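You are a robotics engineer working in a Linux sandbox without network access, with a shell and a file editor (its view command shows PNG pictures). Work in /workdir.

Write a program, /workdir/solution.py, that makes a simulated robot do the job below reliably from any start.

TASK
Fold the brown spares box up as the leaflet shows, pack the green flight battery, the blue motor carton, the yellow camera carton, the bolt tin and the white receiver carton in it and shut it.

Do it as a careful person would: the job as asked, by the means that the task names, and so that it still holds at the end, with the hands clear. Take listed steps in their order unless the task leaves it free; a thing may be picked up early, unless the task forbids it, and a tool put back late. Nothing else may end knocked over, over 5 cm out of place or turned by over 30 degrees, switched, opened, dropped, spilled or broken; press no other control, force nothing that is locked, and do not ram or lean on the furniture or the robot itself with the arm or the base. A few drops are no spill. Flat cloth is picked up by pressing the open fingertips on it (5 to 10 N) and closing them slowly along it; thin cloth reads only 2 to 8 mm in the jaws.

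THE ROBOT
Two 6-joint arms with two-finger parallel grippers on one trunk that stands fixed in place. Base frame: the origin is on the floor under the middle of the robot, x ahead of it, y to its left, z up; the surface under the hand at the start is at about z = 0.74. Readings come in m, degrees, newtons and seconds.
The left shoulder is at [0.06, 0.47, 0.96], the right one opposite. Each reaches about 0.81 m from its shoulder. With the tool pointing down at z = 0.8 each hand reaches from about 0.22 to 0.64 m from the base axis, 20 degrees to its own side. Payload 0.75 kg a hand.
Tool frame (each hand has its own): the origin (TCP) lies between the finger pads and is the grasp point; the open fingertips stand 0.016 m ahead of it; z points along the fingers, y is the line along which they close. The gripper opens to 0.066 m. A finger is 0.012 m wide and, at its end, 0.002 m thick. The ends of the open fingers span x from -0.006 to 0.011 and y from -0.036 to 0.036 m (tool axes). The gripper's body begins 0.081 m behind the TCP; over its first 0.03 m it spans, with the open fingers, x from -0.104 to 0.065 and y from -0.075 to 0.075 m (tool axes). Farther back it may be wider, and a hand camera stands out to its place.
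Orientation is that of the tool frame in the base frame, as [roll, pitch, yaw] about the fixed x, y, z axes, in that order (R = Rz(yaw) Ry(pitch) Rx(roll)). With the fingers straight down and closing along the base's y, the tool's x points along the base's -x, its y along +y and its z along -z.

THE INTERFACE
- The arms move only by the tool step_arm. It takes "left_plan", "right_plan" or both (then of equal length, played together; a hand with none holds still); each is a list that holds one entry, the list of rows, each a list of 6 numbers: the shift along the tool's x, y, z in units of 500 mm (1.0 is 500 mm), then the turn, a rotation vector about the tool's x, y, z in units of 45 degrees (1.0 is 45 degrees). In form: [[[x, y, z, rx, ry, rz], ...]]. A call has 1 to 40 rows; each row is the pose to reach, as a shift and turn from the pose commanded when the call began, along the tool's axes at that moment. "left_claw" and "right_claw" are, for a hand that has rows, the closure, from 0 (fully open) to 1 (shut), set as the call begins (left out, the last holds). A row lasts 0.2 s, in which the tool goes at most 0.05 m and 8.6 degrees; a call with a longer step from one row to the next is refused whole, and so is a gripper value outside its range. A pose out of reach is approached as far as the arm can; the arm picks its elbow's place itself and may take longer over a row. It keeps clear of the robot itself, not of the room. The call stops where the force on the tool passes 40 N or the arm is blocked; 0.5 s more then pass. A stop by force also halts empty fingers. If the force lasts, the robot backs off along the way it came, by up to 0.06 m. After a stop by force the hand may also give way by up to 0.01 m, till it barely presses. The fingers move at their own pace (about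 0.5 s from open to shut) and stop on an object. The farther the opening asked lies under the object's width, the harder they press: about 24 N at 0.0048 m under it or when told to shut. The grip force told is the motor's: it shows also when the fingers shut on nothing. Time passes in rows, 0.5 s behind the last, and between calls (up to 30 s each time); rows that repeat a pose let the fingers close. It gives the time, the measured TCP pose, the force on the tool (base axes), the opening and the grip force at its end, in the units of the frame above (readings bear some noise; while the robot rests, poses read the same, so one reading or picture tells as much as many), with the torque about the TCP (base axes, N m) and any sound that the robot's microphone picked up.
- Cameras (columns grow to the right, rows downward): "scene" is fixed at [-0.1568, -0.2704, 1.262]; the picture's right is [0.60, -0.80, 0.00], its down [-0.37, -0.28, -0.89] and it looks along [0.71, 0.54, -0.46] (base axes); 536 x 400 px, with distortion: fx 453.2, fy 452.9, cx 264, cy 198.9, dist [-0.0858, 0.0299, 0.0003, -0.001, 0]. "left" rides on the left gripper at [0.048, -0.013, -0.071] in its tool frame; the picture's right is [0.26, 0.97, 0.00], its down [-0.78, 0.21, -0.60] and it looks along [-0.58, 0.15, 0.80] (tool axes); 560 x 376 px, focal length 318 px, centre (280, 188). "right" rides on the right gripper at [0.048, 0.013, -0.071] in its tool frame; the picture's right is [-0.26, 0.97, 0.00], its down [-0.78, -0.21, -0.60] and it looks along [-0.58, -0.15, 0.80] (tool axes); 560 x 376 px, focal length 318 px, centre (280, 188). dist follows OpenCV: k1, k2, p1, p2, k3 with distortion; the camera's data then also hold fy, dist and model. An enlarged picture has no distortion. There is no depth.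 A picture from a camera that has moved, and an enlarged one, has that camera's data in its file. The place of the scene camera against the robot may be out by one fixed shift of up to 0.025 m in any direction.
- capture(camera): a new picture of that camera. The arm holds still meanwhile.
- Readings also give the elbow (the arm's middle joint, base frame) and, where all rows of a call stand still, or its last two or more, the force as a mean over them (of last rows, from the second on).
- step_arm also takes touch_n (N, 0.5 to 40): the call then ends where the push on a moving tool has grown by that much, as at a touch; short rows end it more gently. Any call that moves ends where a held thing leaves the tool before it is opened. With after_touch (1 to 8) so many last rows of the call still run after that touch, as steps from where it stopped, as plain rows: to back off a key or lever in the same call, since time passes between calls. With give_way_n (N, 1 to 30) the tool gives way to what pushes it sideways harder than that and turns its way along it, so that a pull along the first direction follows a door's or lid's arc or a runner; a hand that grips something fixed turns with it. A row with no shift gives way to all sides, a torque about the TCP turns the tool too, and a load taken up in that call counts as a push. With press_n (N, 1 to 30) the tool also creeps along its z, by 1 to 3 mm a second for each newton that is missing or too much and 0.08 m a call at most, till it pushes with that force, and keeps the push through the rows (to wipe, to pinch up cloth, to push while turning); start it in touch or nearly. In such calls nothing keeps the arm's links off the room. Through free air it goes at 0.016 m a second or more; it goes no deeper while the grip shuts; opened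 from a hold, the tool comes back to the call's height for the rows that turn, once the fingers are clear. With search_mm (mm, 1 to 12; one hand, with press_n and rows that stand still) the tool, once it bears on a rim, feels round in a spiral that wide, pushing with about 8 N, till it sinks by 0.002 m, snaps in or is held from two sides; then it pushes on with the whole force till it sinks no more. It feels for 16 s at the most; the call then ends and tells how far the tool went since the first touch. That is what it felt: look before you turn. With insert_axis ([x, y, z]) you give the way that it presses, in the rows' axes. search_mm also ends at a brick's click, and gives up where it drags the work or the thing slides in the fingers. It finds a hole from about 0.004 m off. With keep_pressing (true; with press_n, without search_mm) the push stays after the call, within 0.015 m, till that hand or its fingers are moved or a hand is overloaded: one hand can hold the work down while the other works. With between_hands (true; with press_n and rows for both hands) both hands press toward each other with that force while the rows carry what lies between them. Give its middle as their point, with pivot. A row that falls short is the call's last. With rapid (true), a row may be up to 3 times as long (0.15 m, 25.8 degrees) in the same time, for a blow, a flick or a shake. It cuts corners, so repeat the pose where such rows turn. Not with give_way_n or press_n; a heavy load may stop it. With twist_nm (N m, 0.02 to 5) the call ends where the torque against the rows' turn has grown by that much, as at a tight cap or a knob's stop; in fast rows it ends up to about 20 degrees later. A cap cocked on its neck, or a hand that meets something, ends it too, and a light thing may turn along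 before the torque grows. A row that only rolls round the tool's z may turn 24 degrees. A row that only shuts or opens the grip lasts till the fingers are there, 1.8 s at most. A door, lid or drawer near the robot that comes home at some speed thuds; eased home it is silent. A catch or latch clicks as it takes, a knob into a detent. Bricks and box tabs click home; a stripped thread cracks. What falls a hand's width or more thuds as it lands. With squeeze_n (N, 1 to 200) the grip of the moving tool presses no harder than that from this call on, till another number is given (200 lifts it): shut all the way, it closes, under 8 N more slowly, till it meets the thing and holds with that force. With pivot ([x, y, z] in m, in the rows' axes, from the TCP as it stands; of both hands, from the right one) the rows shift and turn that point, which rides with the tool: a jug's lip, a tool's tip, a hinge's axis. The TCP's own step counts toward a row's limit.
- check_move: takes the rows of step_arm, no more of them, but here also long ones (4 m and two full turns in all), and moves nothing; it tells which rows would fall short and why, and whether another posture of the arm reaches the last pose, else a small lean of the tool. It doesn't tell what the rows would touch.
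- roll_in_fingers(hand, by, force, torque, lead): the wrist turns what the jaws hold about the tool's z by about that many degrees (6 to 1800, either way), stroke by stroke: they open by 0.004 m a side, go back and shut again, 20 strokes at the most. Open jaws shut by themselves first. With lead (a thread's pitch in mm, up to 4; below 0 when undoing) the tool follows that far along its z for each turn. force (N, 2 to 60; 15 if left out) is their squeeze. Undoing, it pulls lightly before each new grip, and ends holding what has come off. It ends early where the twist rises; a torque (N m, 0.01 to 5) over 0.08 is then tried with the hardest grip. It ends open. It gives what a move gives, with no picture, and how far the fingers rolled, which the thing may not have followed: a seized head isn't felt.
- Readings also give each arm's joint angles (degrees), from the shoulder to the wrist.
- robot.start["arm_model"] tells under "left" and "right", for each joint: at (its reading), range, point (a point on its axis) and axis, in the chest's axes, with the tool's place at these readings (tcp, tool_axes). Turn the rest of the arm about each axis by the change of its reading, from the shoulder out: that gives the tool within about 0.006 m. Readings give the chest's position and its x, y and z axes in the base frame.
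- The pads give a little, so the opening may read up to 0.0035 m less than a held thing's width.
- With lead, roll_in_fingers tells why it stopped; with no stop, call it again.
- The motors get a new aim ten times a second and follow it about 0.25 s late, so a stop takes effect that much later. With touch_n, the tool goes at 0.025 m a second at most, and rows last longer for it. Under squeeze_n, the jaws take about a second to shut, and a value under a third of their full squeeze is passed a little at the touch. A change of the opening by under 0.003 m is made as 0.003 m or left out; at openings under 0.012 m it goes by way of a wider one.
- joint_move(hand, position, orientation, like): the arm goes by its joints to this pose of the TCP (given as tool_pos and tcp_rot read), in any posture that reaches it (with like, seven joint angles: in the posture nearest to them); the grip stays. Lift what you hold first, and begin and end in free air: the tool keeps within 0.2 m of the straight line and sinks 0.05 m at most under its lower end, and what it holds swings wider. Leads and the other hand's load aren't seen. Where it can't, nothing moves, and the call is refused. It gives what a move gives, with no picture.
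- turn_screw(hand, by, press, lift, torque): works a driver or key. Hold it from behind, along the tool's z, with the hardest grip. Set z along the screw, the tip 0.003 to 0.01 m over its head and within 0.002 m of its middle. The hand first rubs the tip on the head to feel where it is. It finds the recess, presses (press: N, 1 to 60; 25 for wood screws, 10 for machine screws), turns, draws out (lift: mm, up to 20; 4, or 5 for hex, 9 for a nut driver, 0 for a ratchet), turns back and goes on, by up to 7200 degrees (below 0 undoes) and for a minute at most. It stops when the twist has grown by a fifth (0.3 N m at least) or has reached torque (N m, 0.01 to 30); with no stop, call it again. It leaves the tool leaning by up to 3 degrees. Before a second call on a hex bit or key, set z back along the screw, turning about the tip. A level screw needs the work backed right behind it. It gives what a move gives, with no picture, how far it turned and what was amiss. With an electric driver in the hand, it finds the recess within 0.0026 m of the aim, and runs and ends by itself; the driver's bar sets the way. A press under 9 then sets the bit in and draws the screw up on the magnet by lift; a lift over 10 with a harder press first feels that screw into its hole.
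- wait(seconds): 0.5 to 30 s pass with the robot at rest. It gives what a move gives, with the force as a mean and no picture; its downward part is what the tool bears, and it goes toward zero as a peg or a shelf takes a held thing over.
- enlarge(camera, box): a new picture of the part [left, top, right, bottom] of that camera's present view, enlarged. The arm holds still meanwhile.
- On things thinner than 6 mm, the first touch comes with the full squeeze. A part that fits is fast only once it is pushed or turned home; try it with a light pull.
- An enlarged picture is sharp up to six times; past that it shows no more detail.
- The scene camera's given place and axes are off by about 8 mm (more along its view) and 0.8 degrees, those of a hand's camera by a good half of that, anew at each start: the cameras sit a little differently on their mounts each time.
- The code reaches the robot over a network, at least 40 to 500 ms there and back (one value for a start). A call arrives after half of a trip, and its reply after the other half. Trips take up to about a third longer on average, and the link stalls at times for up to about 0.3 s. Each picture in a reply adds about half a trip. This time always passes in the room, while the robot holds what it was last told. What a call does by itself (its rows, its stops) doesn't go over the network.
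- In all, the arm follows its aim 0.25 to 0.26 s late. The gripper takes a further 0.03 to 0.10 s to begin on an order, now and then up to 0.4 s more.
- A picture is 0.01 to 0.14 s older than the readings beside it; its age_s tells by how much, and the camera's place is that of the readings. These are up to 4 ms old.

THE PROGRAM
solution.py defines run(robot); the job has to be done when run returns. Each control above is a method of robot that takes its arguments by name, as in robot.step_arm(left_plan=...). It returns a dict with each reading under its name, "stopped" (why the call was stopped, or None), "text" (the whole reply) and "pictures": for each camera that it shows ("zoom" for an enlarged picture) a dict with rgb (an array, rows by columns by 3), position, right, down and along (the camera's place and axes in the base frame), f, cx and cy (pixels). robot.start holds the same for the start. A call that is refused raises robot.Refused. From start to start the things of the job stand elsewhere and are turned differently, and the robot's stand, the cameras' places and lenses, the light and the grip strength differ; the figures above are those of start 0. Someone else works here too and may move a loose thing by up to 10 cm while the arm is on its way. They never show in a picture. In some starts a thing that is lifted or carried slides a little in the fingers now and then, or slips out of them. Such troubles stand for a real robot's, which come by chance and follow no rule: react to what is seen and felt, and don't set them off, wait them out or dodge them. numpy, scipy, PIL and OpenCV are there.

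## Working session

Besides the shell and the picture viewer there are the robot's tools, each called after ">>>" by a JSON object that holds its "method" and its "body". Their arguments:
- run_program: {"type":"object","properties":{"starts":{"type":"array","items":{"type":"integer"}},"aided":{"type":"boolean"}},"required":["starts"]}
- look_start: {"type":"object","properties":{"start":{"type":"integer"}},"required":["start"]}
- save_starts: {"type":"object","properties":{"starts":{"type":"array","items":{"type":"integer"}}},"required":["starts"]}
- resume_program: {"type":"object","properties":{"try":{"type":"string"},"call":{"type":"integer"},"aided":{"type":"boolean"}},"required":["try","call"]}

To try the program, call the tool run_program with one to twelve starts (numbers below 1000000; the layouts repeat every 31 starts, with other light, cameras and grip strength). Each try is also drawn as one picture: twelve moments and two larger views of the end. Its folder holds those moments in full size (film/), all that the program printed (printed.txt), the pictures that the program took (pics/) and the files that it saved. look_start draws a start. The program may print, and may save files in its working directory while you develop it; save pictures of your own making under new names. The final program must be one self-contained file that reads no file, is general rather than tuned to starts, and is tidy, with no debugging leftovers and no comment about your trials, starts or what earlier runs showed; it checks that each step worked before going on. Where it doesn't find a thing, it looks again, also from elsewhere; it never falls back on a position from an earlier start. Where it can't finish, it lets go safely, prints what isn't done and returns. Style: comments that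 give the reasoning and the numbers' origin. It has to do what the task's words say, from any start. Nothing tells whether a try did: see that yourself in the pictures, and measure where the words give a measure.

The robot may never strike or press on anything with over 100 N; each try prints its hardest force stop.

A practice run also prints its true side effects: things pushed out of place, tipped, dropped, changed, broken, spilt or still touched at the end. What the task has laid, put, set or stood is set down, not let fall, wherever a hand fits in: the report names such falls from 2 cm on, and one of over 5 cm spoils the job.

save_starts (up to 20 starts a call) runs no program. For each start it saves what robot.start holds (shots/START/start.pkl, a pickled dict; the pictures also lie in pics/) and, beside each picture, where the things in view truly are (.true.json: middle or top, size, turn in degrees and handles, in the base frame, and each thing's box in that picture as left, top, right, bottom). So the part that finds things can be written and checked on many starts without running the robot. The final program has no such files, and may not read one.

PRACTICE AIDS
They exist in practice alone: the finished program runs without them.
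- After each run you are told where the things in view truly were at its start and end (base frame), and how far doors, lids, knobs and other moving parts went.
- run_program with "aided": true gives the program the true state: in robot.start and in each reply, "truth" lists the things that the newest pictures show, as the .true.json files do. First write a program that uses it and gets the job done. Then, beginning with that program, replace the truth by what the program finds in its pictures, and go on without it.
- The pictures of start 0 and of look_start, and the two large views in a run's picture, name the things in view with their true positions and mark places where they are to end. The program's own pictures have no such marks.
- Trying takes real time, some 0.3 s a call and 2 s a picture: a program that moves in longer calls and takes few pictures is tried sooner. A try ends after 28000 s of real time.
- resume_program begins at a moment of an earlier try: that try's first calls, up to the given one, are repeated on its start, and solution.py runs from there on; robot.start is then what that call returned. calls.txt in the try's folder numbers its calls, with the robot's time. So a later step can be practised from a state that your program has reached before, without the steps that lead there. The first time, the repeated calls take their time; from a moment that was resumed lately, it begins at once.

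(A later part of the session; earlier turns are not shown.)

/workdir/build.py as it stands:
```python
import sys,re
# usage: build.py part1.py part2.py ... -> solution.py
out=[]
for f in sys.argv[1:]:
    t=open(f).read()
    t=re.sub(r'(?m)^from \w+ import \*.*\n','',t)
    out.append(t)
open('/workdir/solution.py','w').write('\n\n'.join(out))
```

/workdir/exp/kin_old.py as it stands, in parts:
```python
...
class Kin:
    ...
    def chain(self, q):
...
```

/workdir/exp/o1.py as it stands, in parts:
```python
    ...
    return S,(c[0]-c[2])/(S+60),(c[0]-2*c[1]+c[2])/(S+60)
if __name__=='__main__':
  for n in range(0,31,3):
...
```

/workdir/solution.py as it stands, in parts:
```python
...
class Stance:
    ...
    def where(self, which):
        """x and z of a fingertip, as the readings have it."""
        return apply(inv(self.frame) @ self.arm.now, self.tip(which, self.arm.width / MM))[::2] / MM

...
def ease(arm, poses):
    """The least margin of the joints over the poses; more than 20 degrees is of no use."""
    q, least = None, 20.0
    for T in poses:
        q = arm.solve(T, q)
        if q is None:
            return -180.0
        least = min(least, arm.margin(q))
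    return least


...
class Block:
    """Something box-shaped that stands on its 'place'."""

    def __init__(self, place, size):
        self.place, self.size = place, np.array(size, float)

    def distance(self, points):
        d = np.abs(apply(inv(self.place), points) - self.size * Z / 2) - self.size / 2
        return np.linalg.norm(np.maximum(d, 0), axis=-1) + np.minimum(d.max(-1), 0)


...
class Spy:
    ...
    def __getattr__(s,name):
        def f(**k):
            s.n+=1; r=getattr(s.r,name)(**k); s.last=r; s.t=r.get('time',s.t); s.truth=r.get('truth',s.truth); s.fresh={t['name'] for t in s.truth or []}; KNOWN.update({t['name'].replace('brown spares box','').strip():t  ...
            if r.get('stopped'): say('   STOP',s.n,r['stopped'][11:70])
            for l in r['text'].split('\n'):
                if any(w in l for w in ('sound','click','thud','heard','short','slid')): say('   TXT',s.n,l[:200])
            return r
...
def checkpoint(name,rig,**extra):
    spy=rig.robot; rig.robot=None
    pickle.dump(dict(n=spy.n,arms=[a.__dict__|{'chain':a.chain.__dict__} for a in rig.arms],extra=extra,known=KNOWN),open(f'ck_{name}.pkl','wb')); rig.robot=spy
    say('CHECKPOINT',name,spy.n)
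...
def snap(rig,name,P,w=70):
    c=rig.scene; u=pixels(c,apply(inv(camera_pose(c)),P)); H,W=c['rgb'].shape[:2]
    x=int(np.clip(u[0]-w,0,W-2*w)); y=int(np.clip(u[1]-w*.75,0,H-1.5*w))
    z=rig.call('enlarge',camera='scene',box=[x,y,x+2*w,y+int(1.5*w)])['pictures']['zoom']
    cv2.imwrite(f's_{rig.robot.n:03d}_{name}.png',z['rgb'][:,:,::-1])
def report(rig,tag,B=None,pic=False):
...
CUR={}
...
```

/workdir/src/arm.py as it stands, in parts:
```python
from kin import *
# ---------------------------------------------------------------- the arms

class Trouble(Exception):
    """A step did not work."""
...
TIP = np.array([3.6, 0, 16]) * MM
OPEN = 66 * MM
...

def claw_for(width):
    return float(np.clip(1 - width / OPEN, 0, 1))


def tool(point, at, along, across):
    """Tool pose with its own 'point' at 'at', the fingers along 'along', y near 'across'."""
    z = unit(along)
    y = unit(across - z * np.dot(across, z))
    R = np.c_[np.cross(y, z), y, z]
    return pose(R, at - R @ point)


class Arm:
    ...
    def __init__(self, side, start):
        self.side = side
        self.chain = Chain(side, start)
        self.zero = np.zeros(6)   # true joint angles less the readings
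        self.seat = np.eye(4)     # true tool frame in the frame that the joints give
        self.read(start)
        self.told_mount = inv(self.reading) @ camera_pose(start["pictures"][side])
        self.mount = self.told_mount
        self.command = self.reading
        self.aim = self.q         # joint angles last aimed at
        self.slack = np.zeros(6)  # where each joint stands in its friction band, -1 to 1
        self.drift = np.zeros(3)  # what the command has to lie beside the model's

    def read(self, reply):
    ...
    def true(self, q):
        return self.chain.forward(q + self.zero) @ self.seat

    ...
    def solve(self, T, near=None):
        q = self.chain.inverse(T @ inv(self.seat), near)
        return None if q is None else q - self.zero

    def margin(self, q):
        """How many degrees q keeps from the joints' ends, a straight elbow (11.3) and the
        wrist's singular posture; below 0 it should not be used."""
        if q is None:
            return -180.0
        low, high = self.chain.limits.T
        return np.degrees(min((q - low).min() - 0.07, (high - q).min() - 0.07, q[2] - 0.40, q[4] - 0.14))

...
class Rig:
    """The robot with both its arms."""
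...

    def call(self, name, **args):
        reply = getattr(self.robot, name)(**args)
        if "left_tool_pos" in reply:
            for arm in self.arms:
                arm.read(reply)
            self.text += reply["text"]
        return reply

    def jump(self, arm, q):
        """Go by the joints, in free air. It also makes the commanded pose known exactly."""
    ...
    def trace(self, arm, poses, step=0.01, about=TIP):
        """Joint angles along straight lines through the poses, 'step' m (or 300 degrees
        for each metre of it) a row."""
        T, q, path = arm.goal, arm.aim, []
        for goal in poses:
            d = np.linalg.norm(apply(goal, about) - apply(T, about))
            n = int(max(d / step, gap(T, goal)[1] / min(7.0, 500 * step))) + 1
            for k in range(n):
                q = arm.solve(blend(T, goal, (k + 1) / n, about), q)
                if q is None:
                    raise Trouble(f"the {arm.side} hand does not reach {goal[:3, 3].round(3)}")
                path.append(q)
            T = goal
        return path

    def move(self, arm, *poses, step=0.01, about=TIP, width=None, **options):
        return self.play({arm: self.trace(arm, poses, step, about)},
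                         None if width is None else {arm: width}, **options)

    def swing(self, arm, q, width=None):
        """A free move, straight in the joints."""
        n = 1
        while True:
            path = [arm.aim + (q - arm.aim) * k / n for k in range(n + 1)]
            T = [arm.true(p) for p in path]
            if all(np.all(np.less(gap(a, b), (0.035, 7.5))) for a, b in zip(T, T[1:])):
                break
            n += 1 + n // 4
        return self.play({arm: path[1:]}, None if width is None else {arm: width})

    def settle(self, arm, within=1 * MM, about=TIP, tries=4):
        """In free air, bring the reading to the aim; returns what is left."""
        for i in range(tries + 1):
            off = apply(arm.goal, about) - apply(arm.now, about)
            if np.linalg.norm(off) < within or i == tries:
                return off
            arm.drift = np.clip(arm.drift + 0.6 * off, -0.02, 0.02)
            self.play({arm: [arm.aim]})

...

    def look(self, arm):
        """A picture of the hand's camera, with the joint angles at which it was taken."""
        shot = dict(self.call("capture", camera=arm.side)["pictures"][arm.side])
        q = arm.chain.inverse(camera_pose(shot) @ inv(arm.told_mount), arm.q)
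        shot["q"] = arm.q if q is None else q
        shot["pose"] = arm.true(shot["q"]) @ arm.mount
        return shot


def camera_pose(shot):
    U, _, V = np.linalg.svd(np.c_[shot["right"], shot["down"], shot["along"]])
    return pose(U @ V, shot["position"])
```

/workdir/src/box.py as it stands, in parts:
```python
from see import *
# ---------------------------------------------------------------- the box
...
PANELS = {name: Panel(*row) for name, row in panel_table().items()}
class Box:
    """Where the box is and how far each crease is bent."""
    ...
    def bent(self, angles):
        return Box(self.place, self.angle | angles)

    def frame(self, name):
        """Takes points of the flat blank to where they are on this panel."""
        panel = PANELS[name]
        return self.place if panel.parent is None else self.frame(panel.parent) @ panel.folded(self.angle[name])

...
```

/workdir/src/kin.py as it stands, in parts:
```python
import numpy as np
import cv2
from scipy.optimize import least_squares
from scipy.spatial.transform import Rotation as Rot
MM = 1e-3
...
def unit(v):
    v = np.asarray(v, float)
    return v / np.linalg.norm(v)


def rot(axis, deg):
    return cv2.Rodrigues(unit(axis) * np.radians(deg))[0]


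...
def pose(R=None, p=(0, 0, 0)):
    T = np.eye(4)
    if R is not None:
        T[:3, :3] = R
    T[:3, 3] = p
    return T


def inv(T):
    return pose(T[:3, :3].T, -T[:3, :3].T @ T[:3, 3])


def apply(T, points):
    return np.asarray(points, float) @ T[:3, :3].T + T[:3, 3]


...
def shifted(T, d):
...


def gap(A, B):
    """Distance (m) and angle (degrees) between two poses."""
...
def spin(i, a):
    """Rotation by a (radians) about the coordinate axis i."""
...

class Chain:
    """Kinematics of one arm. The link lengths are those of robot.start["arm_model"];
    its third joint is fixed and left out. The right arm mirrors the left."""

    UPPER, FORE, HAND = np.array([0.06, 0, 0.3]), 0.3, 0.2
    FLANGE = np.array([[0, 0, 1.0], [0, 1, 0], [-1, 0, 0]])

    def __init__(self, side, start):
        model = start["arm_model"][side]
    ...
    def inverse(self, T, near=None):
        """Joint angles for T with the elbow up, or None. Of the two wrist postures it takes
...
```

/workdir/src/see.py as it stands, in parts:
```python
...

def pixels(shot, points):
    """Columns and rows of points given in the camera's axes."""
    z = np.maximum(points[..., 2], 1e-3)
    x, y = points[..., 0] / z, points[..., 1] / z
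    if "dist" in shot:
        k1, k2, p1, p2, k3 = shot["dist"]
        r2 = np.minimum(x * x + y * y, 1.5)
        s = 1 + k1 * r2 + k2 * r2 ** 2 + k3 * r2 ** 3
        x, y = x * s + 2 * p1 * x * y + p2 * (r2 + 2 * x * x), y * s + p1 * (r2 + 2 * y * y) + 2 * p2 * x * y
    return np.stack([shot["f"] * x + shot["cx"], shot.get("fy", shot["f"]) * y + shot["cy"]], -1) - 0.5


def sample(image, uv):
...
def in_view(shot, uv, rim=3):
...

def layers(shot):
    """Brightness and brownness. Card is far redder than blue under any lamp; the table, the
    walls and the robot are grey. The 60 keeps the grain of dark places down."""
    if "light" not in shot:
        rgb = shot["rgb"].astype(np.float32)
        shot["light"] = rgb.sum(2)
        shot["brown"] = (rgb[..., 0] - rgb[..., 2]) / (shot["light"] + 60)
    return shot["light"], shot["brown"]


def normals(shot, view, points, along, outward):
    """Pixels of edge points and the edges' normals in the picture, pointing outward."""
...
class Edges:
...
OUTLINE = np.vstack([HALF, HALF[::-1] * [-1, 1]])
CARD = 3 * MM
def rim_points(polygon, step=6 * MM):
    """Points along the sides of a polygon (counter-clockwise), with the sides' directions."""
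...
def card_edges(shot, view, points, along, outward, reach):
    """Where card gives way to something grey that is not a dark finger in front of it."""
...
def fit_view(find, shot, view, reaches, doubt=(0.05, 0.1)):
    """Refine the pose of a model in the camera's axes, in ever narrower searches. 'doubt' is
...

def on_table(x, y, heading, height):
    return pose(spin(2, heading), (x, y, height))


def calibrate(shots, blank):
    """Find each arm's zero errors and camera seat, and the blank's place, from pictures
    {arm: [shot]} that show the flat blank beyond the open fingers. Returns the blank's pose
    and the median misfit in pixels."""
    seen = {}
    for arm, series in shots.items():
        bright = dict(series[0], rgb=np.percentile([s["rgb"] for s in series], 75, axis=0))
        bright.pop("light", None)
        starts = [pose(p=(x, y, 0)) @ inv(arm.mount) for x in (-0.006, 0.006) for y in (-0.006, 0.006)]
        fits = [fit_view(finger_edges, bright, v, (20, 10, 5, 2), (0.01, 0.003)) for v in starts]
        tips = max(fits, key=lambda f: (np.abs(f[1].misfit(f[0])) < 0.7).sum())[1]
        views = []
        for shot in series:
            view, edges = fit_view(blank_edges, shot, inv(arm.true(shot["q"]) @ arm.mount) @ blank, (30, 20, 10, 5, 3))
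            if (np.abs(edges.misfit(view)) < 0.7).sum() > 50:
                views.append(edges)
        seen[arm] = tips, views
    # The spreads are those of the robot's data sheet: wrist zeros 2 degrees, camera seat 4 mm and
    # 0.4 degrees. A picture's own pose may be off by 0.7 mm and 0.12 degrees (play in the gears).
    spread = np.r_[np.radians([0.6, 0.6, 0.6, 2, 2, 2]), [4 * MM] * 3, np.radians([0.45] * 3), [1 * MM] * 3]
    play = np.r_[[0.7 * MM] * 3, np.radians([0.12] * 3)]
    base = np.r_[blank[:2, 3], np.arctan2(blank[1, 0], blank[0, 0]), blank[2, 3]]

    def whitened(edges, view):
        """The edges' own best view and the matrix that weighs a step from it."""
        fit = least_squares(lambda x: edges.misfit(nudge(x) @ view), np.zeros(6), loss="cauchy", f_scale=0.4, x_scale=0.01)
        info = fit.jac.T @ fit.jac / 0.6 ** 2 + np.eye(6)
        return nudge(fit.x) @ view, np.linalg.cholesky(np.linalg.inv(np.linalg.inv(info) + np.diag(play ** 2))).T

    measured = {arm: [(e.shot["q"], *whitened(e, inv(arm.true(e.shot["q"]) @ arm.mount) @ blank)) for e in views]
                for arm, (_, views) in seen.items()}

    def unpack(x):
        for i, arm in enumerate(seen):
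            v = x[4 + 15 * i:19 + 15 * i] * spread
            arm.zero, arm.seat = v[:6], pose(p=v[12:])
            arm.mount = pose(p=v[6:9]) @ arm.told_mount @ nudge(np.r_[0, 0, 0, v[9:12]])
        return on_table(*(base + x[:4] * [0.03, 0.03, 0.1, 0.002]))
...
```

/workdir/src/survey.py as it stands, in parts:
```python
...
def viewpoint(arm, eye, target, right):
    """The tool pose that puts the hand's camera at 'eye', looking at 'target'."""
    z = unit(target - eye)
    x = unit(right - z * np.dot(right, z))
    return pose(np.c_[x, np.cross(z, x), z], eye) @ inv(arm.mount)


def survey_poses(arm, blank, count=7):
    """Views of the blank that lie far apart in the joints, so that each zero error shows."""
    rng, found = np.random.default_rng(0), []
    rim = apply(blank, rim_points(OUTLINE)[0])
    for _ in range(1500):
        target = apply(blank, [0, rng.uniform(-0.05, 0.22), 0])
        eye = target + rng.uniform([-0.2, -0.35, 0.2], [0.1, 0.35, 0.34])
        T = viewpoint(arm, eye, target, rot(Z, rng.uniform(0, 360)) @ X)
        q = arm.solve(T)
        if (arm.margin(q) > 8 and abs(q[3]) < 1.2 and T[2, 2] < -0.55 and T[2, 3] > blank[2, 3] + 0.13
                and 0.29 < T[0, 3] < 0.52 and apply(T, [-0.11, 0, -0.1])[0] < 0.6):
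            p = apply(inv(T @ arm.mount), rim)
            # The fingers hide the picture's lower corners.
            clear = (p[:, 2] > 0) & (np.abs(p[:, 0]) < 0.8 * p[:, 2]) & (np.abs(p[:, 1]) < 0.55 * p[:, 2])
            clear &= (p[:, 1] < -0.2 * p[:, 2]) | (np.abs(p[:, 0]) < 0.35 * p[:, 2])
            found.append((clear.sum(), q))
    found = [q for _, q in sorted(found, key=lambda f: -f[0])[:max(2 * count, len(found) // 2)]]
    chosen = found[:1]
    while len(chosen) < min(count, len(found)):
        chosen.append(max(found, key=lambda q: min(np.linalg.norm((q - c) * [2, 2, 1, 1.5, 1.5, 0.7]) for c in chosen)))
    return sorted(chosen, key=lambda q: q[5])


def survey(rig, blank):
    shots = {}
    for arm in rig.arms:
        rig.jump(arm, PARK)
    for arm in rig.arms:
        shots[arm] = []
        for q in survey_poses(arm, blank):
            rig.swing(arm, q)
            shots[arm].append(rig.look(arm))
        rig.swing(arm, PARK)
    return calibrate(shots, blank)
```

View /workdir/m0.png

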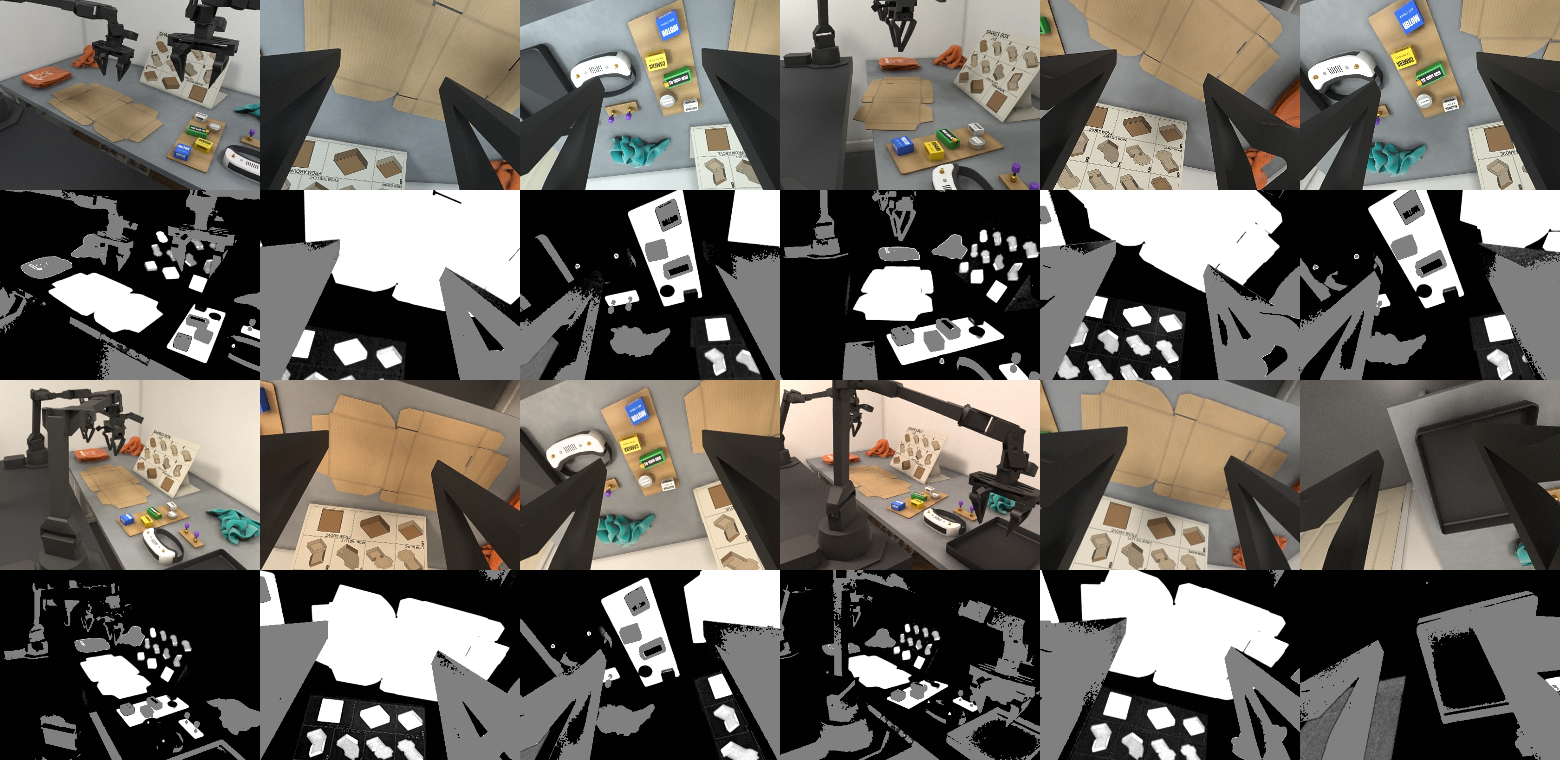

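```bash
cd /workdir && cp -r src src_old1 && cat > src/track.py <<'E'
from box import *
# ---------------------------------------------------------------- finding the box

def painted(shot, solids):
    """The pixels that convex solids cover, each given by points on it."""
    mask, view = np.zeros(shot["rgb"].shape[:2], np.uint8), inv(shot["pose"])
    for points in solids:
        points = apply(view, points)
        points = points[points[:, 2] > 0.02]
        if len(points) > 2:
            cv2.fillConvexPoly(mask, cv2.convexHull(np.int32(pixels(shot, points) * 16)), 1, shift=4)
    return mask


def colours(shot):
    """Brightness as a share of the table's, brownness beyond the table's, and tint (how far green
    lies under the mean of red and blue). The table is what is grey and not dark."""
    if "colours" not in shot:
        rgb = cv2.GaussianBlur(shot["rgb"].astype(np.float32), (3, 3), 0)
        light = rgb.sum(2)
        brown, tint = (rgb @ np.float32([[1, 1], [0, -2], [-1, 1]]) / (light[..., None] + 60)).transpose(2, 0, 1)
        grey = (np.abs(brown - 0.01) < 0.07) & (np.abs(tint) < 0.04) & (light > 200) & (shot["open"] > 0)
        level = np.percentile(brown[grey], 35) if grey.any() else 0.0
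        grey &= np.abs(brown - level) < 0.02
        shot["colours"] = light / (np.median(light[grey]) if grey.any() else 350.0), brown - np.float32(level), tint
    return shot["colours"]


def evidence(shot):
    """+1 where a picture shows card or wood, -1 where it shows something grey like the table, 0 at
    the robot and at all that has a colour. Under any lamp card is 0.13 browner than the table."""
    if "evidence" not in shot:
        light, brown, tint = colours(shot)
        known = (light > np.where(brown > 0.06, 0.25, 0.5)) & (np.abs(tint + 0.01) < 0.06) & (np.abs(brown - 0.08) < 0.14)
        shot["evidence"] = np.float32(np.clip((brown - 0.06) / 0.03, -1, 1) * known * shot["open"])
    return shot["evidence"]


class Ground:
    """The table from above, in cells of 5 mm."""

    CELL = 5 * MM
    LOW = np.array([0.1, -0.7])
    SHAPE = (160, 320)
    EDGE = 0.32  # the table's near edge lies before this x, wherever the robot stands

    def __init__(self, height):
        self.height = height
        self.points = np.dstack([np.indices(self.SHAPE).transpose(1, 2, 0) * self.CELL + self.LOW,
                                 np.full(self.SHAPE, height)])
        self.votes = np.zeros(self.SHAPE + (3,), np.float32)  # seen at all, as table, as wood

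    def drape(self, shot, image):
        """An image of this camera, laid on the table; 0 where the camera does not look."""
        points = apply(inv(shot["pose"]), self.points)
        uv = pixels(shot, points)
        seen = in_view(shot, uv) & (points[..., 2] > 0.6 * np.linalg.norm(points, axis=2))
        return (sample(image, uv).T * seen.T).T

    def find(self, box, shots, near=None):
        """Slide and turn the box's outline over the pictures. Returns its best place and the
        share of the outline and of a grey rim round it that fits there."""
        seen = np.float32(np.clip(sum(self.drape(s, evidence(s)) for s in shots), -1, 1))
        headings, allowed = np.radians(range(0, 360, 3)), 1
        if near is not None:
            headings = heading_of(near) + np.radians(range(-9, 10, 3))
            allowed = np.linalg.norm(self.points - near[:3, 3], axis=2) < 0.09
        slabs, found = Box(np.eye(4), box.angle).slabs(), []
        for heading in headings:
            inside = np.zeros((161, 161), np.uint8)
            for slab in slabs:
                cells = (slab @ spin(2, heading).T)[:, 1::-1] / self.CELL + 80
                cv2.fillConvexPoly(inside, cv2.convexHull(np.int32(cells * 16)), 1, shift=4)
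            rim = np.ones((11, 11))
            stencil = (2 * np.float32(inside) - cv2.dilate(inside, rim)) * (1 - 0.7 * np.float32(cv2.erode(inside, rim)))
            fits = cv2.filter2D(seen, -1, stencil / np.abs(stencil).sum(), borderType=cv2.BORDER_CONSTANT) * allowed
            found.append((fits.max(), heading, np.unravel_index(fits.argmax(), fits.shape)))
        share, heading, cell = max(found)
        return pose(spin(2, heading), self.points[cell]), share

    def add(self, shot, box):
        """Count what a picture shows of each cell; the box hides what lies behind it."""
        light, brown, tint = colours(shot)
        grey = (np.abs(brown) < 0.035) & (np.abs(tint) < 0.035) & (np.abs(light - 0.95) < 0.42)
        shown = shot["open"] * (1 - cv2.dilate(painted(shot, box.slabs()), np.ones((7, 7))))
        self.votes += self.drape(shot, np.float32(np.dstack([shown, shown * grey, shown * (evidence(shot) > 0.5)])))

    def clear(self, points, radius):
        for p in points:
            self.votes[np.linalg.norm(self.points[..., :2] - p[:2], axis=2) < radius] = 99, 99, 0

    def update(self, goods=()):
        """How far each cell lies from all that is on the table ('to_things'), and from all but the
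        goods and the board that they stand on ('to_tall'). What was not seen counts as a thing."""
        seen, grey, wood = self.votes.transpose(2, 0, 1)
        x = self.points[..., 0]
        bare = (grey > 0.45 * seen + 0.1) | (x < self.EDGE)
        under = np.zeros(self.SHAPE, bool)
        for thing in goods:
            under |= thing.distance(self.points) < 0.025
        parts = cv2.connectedComponents(np.uint8((wood > 0.45 * seen + 0.1) | under))[1]
        self.board = np.isin(parts, parts[under]) & ~bare

        def distance(free):
            things = cv2.morphologyEx(np.uint8(~free), cv2.MORPH_OPEN, np.ones((3, 3)))
            return (cv2.distanceTransform(1 - things, cv2.DIST_L2, 5) - cv2.distanceTransform(things, cv2.DIST_L2, 5)) * self.CELL

        self.to_things, self.to_tall = distance(bare), distance(bare | self.board)

    def at(self, cells, points):
        i = np.clip(np.rint((points[..., :2] - self.LOW) / self.CELL).astype(int), 0, np.array(self.SHAPE) - 1)
        return cells[i[..., 0], i[..., 1]]


def outline_edges(box, shot, reach):
    """For each panel, the edges that the camera sees against the table. Of a cut edge's two
    corners, that one counts whose one face is turned to the camera and the other away."""
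    cover, found, expected = np.float32(painted(shot, box.slabs())), {}, 0
    for name, panel in PANELS.items():
        view = inv(shot["pose"]) @ box.frame(name)
        eye, outward = inv(view)[:3, 3], np.cross(panel.along, Z)
        upper = (eye[2] > CARD / 2) != (((eye - panel.rim) * outward).sum(1) > 0)
        points, outward = panel.rim + np.outer(upper, Z) * CARD, outward + np.outer(2 * upper - 1, Z)
        uv, n = normals(shot, view, points, panel.along, outward)
        beyond = uv[:, None] + np.array([2.5, 6])[:, None] * n[:, None]
        free = (sample(cover, beyond).sum(1) == 0) & in_view(shot, uv, 8) & (apply(view, points)[:, 2] > 0.05)
        free &= sample(shot["open"], beyond).all(1)
        if free.any():
            found[name] = card_edges(shot, view, points[free], panel.along[free], outward[free], reach)
            expected += (sample(evidence(shot), beyond[free])[:, 1] != 0).sum()
    return found, expected


def refit(box, shot, loose):
    """Fit the box's place and the creases {name: (least, most)} to a picture. Returns the box and
    the share of its outline that the picture bears out."""
    for reach in (26, 13, 6, 3):
        if reach in (26, 6):
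            for name, (least, most) in loose.items():
                trials = [box.bent({name: a}) for a in np.arange(least, most + 1, 3.0)]
                box = max(trials, key=lambda b: np.vdot(np.float32(painted(shot, b.slabs())), evidence(shot))
                          - 3 * abs(b.angle[name] - box.angle[name]))
        edges, expected = outline_edges(box, shot, reach)

        def moved(x):
            return Box(box.place @ on_table(x[0] * 0.01, x[1] * 0.01, x[2] * 0.07, 0),
                       box.angle | {name: box.angle[name] + 8 * a for name, a in zip(loose, x[3:])})

        def misfit(x):
            b = moved(x)
            return np.concatenate([x] + [e.misfit(inv(shot["pose"]) @ b.frame(name)) for name, e in edges.items()])

        fit = least_squares(misfit, np.zeros(3 + len(loose)), loss="cauchy", f_scale=max(0.7, reach / 6), max_nfev=12)
        box = moved(fit.x)
    return box, (np.abs(fit.fun[len(fit.x):]) < 1.6).sum() / max(expected, 40)
E
cat > src/bench.py <<'E'
from track import *
# ---------------------------------------------------------------- the work place

PARK = np.radians([5, 0, 75, 0, 95, 0])  # hand high beside the work, clear of the other arm


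class Block:
    """Something box-shaped that stands on its 'place'."""

    def __init__(self, place, size):
        self.place, self.size = place, np.array(size, float)

    def distance(self, points):
        d = np.abs(apply(inv(self.place), points) - self.size * Z / 2) - self.size / 2
        return np.linalg.norm(np.maximum(d, 0), axis=-1) + np.minimum(d.max(-1), 0)


TRUNK = Block(pose(), (0.36, 1.2, 0.93))  # the robot keeps its hands out of this (from check_move)


def ease(arm, poses):
    """The least margin of the joints over the poses; more than 20 degrees is of no use."""
    q, least = None, 20.0
    for T in poses:
        q = arm.solve(T, q)
        if q is None:
            return -180.0
        least = min(least, arm.margin(q))
    return least


def viewpoint(arm, eye, target, right):
    """The tool pose that puts the hand's camera at 'eye', looking at 'target'."""
    z = unit(target - eye)
    x = unit(right - z * np.dot(right, z))
    return pose(np.c_[x, np.cross(z, x), z], eye) @ inv(arm.mount)


class Bench:
    """What is known of the table, the box and the goods, and the free moves among them."""

    def __init__(self, rig):
        self.rig, self.ground = rig, Ground(0.74)
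        self.box, self.goods = None, {}

    def blocks(self, arm, but=None):
        other = self.rig.other(arm).goal
        blocks = [TRUNK, Block(other @ pose(p=(-0.02, 0, -0.2)), (0.17, 0.15, 0.14)),
                  Block(other @ pose(p=(0, 0, -0.06)), (0.05, 0.1, 0.076))]
        for name, panel in PANELS.items():
            low, high = panel.outline.min(0), panel.outline.max(0)
            blocks.append(Block(self.box.frame(name) @ pose(p=np.r_[(low + high) / 2, 0]), np.r_[high - low, CARD]))
        return blocks + [thing for name, thing in self.goods.items() if name != but]

    def room(self, poses, width, blocks):
        """How far the hand keeps from all things at each pose. What is only known as a patch on the
        table is taken as 7 cm high, and 30 cm at the back, where the leaflet stands."""
        points = np.array([apply(T, hand_points(width)) for T in poses])
        height = points[..., 2] - self.ground.height
        apart = np.maximum(self.ground.at(self.ground.to_tall, points), height - np.where(points[..., 0] > 0.66, 0.3, 0.07))
        over = height + 0.8 * np.maximum(hand_points(width)[:, 2] + 0.01, 0)  # the tips may touch the table
        return np.min([apart, over] + [b.distance(points) for b in blocks], axis=(0, 2))

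    def travel(self, arm, goal, width=None, carried=None):
        """A free move to a pose or to joint angles. It is straight in the joints but for the
        shoulder, which lifts the hand over what is in the way."""
        rig, blocks = self.rig, self.blocks(arm, carried)
        if arm.lost:
            rig.jump(arm, arm.q)
        start, end = arm.aim, arm.solve(goal) if np.ndim(goal) == 2 else goal
        if end is None:
            raise Trouble(f"the {arm.side} hand does not reach {goal[:3, 3].round(3)}")
        t = np.linspace(0, 1, 19)
        ways = []
        for lift in np.radians(range(0, 41, 5)):
            path = start + np.outer(t, end - start) - np.outer(np.minimum(6 * np.minimum(t, 1 - t), 1) * lift, np.eye(6)[1])
            rooms = self.room([arm.true(q) for q in path], OPEN, blocks)
            wanted = np.minimum(0.055 if carried else 0.035, np.minimum(rooms[0] + 0.05 * t, rooms[-1] + 0.05 * (1 - t)) - 0.003)
            ways.append((min((rooms - wanted).min(), 0) - lift * MM, path))
            if np.all(rooms > wanted):
                break
        rig.swing(arm, *max(ways, key=lambda way: way[0])[1][[3, 15, 18]], width=width)

    def view(self, arm, target, slant=(0, 0, 0), distance=0.24):
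        """A picture of this point, from above or, as 'slant' has it, from one side."""
        options = []
        for aside in [np.zeros(3)] + [rot(Z, a) @ X * r for a in range(0, 360, 45) for r in (0.25, 0.55)]:
            for roll in range(0, 360, 30):
                T = viewpoint(arm, target + distance * unit(Z + slant + aside), target, rot(Z, roll) @ X)
                q = arm.solve(T)
                if arm.margin(q) > 3 and q[4] > 0.4:
                    options.append((np.linalg.norm((q - arm.aim) * [2, 2, 1, 1, 1, 0.7]) + 3 * np.linalg.norm(aside), T))
        blocks = self.blocks(arm)
        for _, T in sorted(options, key=lambda option: option[0]):
            if self.room([T], OPEN, blocks)[0] > 0.025:
                self.travel(arm, T, OPEN)
                return self.rig.look(arm)
        raise Trouble(f"the {arm.side} hand finds no view of {target.round(2)}")

    def track(self, point=(0, 0, 0), loose=None, slant=(0, 0, 0)):
        """Look at this point of the box (mm, its axes) and bring its model up to date."""
        arm, loose = self.rig.left, loose or {}
        for turn in (0, 120, 240):
            aside = self.box.place[:3, :3] @ (slant + rot(Z, turn) @ X * 0.3 * (turn > 0))
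            shot = self.view(arm, apply(self.box.place, np.array(point) * MM), aside, 0.36 if turn else 0.25)
            box, share = refit(self.box, shot, loose)
            if share < 0.6 and turn:  # it has gone far: search the whole table
                box, share = refit(Box(self.ground.find(self.box, [shot])[0], self.box.angle), shot, loose)
            if share > 0.6:
                self.box = box
                if not turn:
                    return shot
                return self.track(point, loose, slant)
        raise Trouble("the box is not to be seen as expected")
E
python3 - <<'E'
s=open('/workdir/src/arm.py').read()
s=s.replace('''def claw_for(width):''','''@lru_cache
def hand_points(width):
    """Points on the hand's skin (tool axes), about 7 mm apart on the fingers, which come first."""
    points = []
    for k in (-1, 1):
        for d in range(0, 85, 7):
            inner, outer = width / MM / 2 + 0.095 * d, width / MM / 2 + min(1.3 + 0.43 * d, 30)
            xs = np.linspace(max(-1.4 - 0.35 * d, -28), 8.6 + 0.2 * d, 2 + d // 14)
            points += [(x, k * y, 16 - d) for x in xs for y in (inner, outer)]
    # the jaws' rail, the camera, its bracket on the other side, and the wrist
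    for xs, half, z in (((-22, 22), 77, -74), ((48, 65), 35, -62), ((-104, -80, -55), 25, -94), ((-35, 35), 35, -170)):
        points += [(x, y, z - dz) for x in xs for y in np.linspace(-half, half, 7) for dz in (0, 30)]
    return np.array(points) * MM


def claw_for(width):''')
a=s.index('    def swing(self'); b=s.index('    def settle(')
s=s[:a]+'''    def swing(self, arm, *stations, width=None):
        """A free move through these joint angles, straight in the joints, 33 mm a row at the most."""
        fine = np.vstack([np.linspace(a, b, 9)[:-1] for a, b in zip((arm.aim,) + stations, stations)] + [stations[-1]])
        poses = [arm.true(q) for q in fine]
        rows = np.cumsum([0] + [max(np.divide(gap(a, b), (0.033, 7.2))) + 1e-6 for a, b in zip(poses, poses[1:])])
        marks = np.linspace(0, rows[-1], int(rows[-1]) + 2)[1:]
        self.play({arm: np.array([np.interp(marks, rows, joint) for joint in fine.T]).T}, None if width is None else {arm: width})
        if gap(arm.now, arm.goal)[0] > 0.025:
            arm.aim, arm.lost = arm.q, True
            raise Trouble(f"the {arm.side} hand did not get where it was sent")

'''+s[b:]
a=s.index('    def look(self'); b=s.index('def camera_pose')
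s=s[:a]+'''    def look(self, arm=None):
        """A picture of a hand's camera, with the joint angles at which it was taken, or of the
        scene camera. "open" is 0 where the hand's own fingers may be."""
        name = arm.side if arm else "scene"
        shot = dict(self.call("capture", camera=name)["pictures"][name])
        shot["pose"], shot["open"] = camera_pose(shot), np.ones(shot["rgb"].shape[:2], np.uint8)
        if arm:
            q = arm.chain.inverse(shot["pose"] @ inv(arm.told_mount), arm.q)
            shot["q"] = arm.q if q is None else q
            shot["pose"] = arm.true(shot["q"]) @ arm.mount
            points = hand_points(OPEN)
            fingers = [apply(arm.true(shot["q"]), points[(k * points[:, 1] > 0) & (points[:, 2] > -0.06)]) for k in (-1, 1)]
            shot["open"] -= cv2.dilate(painted(shot, fingers), np.ones((13, 13)))
        return shot


'''+s[b:]
s=s.replace('''    def call(self, name''','''    def other(self, arm):
        return self.left if arm is self.right else self.right

    def call(self, name''')
s=s.replace('from kin import *','from kin import *\nfrom lens import *')
open('/workdir/src/arm.py','w').write(s)
s=open('/workdir/src/kin.py').read()
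s=s.replace('import numpy as np\nimport cv2\n','from functools import lru_cache\n\nimport cv2\nimport numpy as np\n')
s=s.replace('''class Chain:''','''def on_table(x, y, heading, height):
    return pose(spin(2, heading), (x, y, height))


def heading_of(T):
    return np.arctan2(T[1, 0], T[0, 0])


class Chain:''')
open('/workdir/src/kin.py','w').write(s)
s=open('/workdir/src/see.py').read(); t=open('/workdir/src/track.py').read()
a=s.index('def pixels'); b=s.index('def layers')
c=t.index('def painted'); d=t.index('def colours')
open('/workdir/src/lens.py','w').write('from kin import *\n# ---------------------------------------------------------------- cameras\n\n'+s[a:b]+t[c:d].rstrip()+'\n')
s=s[:a]+s[b:]; t=t[:c]+t[d:]
s=s.replace('''def on_table(x, y, heading, height):
    return pose(spin(2, heading), (x, y, height))


''','')
s=s.replace('''            view, edges = fit_view(blank_edges, shot, inv(arm.true(shot["q"]) @ arm.mount) @ blank, (30, 20, 10, 5, 3))
''','''            view, edges = fit_view(blank_edges, shot, inv(shot["pose"]) @ shot["blank"], (20, 10, 5, 3))
''').replace("views.append(edges)","views.append((edges, view))").replace('''[(e.shot["q"], *whitened(e, inv(arm.true(e.shot["q"]) @ arm.mount) @ blank)) for e in views]''','''[(e.shot["q"], *whitened(e, view)) for e, view in views]''')
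open('/workdir/src/see.py','w').write(s); open('/workdir/src/track.py','w').write(t)
s=open('/workdir/src/survey.py').read()
a=s.index('PARK ='); b=s.index('def survey_poses'); c=s.index('def survey(')
s=(s[:a]+s[b:c]).replace('from see import *','from bench import *')+'''def survey(bench):
    """Find the blank, calibrate both arms on it and map the table round it."""
    rig, flat = bench.rig, Box(np.eye(4))
    for arm in rig.arms:
        rig.jump(arm, PARK)
    blank, share = bench.ground.find(flat, [rig.look()])
    shots = {}
    for arm in rig.arms:
        shots[arm] = []
        for q in survey_poses(arm, blank):
            rig.swing(arm, q, width=OPEN)
            shot = rig.look(arm)
            shot["blank"] = bench.ground.find(flat, [shot], blank)[0]
            shots[arm].append(shot)
        rig.swing(arm, PARK)
    blank, counts, misfit = calibrate(shots, blank)
    bench.box, bench.ground = Box(blank), Ground(blank[2, 3])
    for arm in rig.arms:
        for shot in shots[arm]:
            shot["pose"] = arm.true(shot["q"]) @ arm.mount
            bench.ground.add(shot, bench.box)
    bench.ground.clear(apply(blank, np.vstack([rim_points(OUTLINE, 0.02)[0]])), 0.012)
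    bench.ground.clear(apply(blank, [(x, y, 0) for x in (-0.07, 0, 0.07) for y in np.arange(-0.13, 0.28, 0.04)]), 0.07)
    bench.ground.update()
    return share, counts, misfit
'''
open('/workdir/src/survey.py','w').write(s)
E
cat > b <<'E'
#!/bin/bash
cd /workdir; python3 build.py $(cat parts.txt) exp/dev.py "$@"; python3 -c "import ast;ast.parse(open('solution.py').read())"
E
echo "src/kin.py src/lens.py src/arm.py src/see.py src/box.py src/track.py src/bench.py src/survey.py" > parts.txt
cp exp/dev.py exp/dev_old.py
cat > exp/dev.py <<'E'
from survey import *
import pickle, sys, time, traceback
np.set_printoptions(precision=1,suppress=True,linewidth=200)
LOG=open('log.txt','w')
def say(*a): print(*a,file=LOG,flush=True)
KNOWN={}; CUR={}
class Spy:
    def __init__(s,robot,n=0): s.r=robot; s.n=n; s.start=robot.start; s.Refused=robot.Refused; s.t=0; s.note(robot.start)
    def note(s,r):
        s.last=r; s.t=r.get('time',s.t); s.truth={t['name'].replace('brown spares box','').strip():t for t in r.get('truth') or []}; KNOWN.update(s.truth)
    def __getattr__(s,name):
        def f(**k):
            s.n+=1; r=getattr(s.r,name)(**k); s.note(r)
            if r.get('stopped'): say('   STOP',s.n,r['stopped'][11:90])
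            for l in r['text'].split('\n'):
                if any(w in l for w in ('sound','click','thud','heard','short','slid')): say('   TXT',s.n,l[:160])
            return r
        return f
def checkpoint(name,bench):
    spy=bench.rig.robot; bench.rig.robot=None
    import __main__
    for c in (Bench,Rig,Arm,Chain,Ground,Box,Block): c.__module__='__main__'; setattr(__main__,c.__name__,c)
    pickle.dump(dict(n=spy.n,bench=bench,known=KNOWN,cur=CUR),open(f'ck_{name}.pkl','wb')); bench.rig.robot=spy
def restore(robot,path):
    import __main__
    for c in (Bench,Rig,Arm,Chain,Ground,Box,Block): setattr(__main__,c.__name__,c)
    d=pickle.load(open(path,'rb')); KNOWN.update(d['known']); CUR.update(d['cur']); d['bench'].rig.robot=Spy(robot,d['n']); return d['bench']
def true_place(): b=KNOWN['']; return on_table(*b['centre'][:2],np.radians(b['yaw']),0.74)
def snap(rig,name,P,w=70):
    c=rig.robot.start['pictures']['scene'] if 'scene' not in CUR else CUR['scene']; u=pixels(c,apply(inv(camera_pose(c)),P)); H,W=400,536
    x=int(np.clip(u[0]-w,0,W-2*w)); y=int(np.clip(u[1]-w*.75,0,H-1.5*w))
    z=rig.call('enlarge',camera='scene',box=[x,y,x+2*w,y+int(1.5*w)])['pictures']['zoom']
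    cv2.imwrite(f's_{rig.robot.n:03d}_{name}.png',z['rgb'][:,:,::-1])
def short(n): return ''.join(w[0] for w in n.split()).upper()
def save_map(bench,name='map.png'):
    g=bench.ground; im=np.zeros(g.SHAPE+(3,),np.uint8); im[...,1]=np.clip(g.to_things*2500,0,200)*(g.to_things>0)+50*(g.to_things>0); im[...,2]=200*(g.to_tall<0); im[...,0]=255*g.board
    for s in bench.box.slabs():
        c=np.int32((s[:,1::-1]-g.LOW[::-1])/g.CELL); cv2.polylines(im,[cv2.convexHull(c)],True,(255,255,255))
    cv2.imwrite(name,im[::-1,::-1])
E
cat > exp/e40.py <<'E'
from dev import *
def run(robot):
    rig=Rig(Spy(robot)); bench=Bench(rig); data=[]; L,R=rig.arms
    play=Rig.play
    def logged(self,paths,width=None,loaded=False,rest=1,**o):
        q0={a:a.q for a in paths}; play(self,paths,width,loaded,rest,**o)
        for a in paths:
            if not a.press: data.append((a.side,a.chain.inverse(a.command,a.q),a.q,a.aim,a.slack,q0[a],rest))
    Rig.play=logged
    r=survey(bench); T=true_place(); CUR['corr']=bench.box.place@inv(T); say(r,rig.robot.t,(bench.box.place-T)[:3,3]*1000,[np.degrees(a.zero) for a in rig.arms]); checkpoint('cal',bench)
    save_map(bench)
    for a in rig.arms:
        s=1 if a is L else -1; rng=np.random.default_rng(1)
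        for x,y in ((.36,.4),(.5,.35),(.42,.1),(.36,-.05),(.55,.15)):
            out=unit(np.array([x,y*s,0])-a.chain.shoulder*[1,1,0]); r=np.linalg.norm((np.array([x,y*s,0])-a.chain.shoulder)[:2]); lean=np.clip((r-.53)*300,0,40)
            T=tool(TIP,np.array([x,y*s,.84]),rot(np.cross(out,Z),lean)@-Z,np.cross(Z,out)*rng.choice([-1,1])+out*rng.uniform(-1,1))
            if a.margin(a.solve(T))<0: continue
            rig.swing(a,a.solve(shifted(T,Z*.05))); rig.move(a,T,step=.02); rig.move(a,shifted(T,-Z*.006),step=.004); rig.move(a,shifted(T,Z*.02),step=.01)
        rig.swing(a,PARK)
    pickle.dump(data,open('fr.pkl','wb')); Rig.play=play
    bench.track((0,0,0)); box=bench.box; say('track',(box.place-CUR['corr']@true_place())[:3,3]*1000)
    goal=on_table(.42,box.place[1,3]+.02,np.pi if box.place[0,0]<0 else 0,box.place[2,3])
    def held(B,a,z): return B@tool(TIP,np.array([0,.0,z]),-Z,rot(Z,a)@X)
    e,a=max((ease(L,[held(B,a,z) for B in (box.place,goal) for z in (0,.05)])-abs(np.sin(np.radians(a))),a) for a in range(0,360,45)); say(e,a)
    bench.travel(L,held(box.place,a,.05),OPEN); rig.move(L,held(box.place,a,.01),held(box.place,a,.002),step=.01,rest=0)
    L.press,L.press_at=10,TIP; rig.play({L:[L.aim]},loaded=True); say('z',(L.now-L.goal)[:3,3]*1000)
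    L.drag=unit(goal[:3,3]-box.place[:3,3])*.4; rig.move(L,held(goal,a,.002),step=.008,loaded=True); say('dragged',(L.now-L.goal)[:3,3]*1000)
    L.press=0; L.drag=np.zeros(3); rig.move(L,held(goal,a,.01),held(goal,a,.06),step=.015,loaded=True)
    bench.box=Box(goal); bench.track((0,0,0)); D=inv(goal)@bench.box.place; say('from',box.place[:2,3]*1000,np.degrees(heading_of(box.place)).round(),'off',D[:2,3]*1000,np.degrees(heading_of(D)).round(1),'err',(bench.box.place-CUR['corr']@true_place())[:3,3]*1000,rig.robot.t)
E
./b exp/e40.py; python3 -c "
import json,glob
print({round(t['foot_top_z'][0],3) for f in glob.glob('shots/*/pics/*.true.json') for t in (lambda d:d['things'] if isinstance(d,dict) else d)(json.load(open(f))) if t['name']=='brown spares box'})"
```

```text
{0.74}
```

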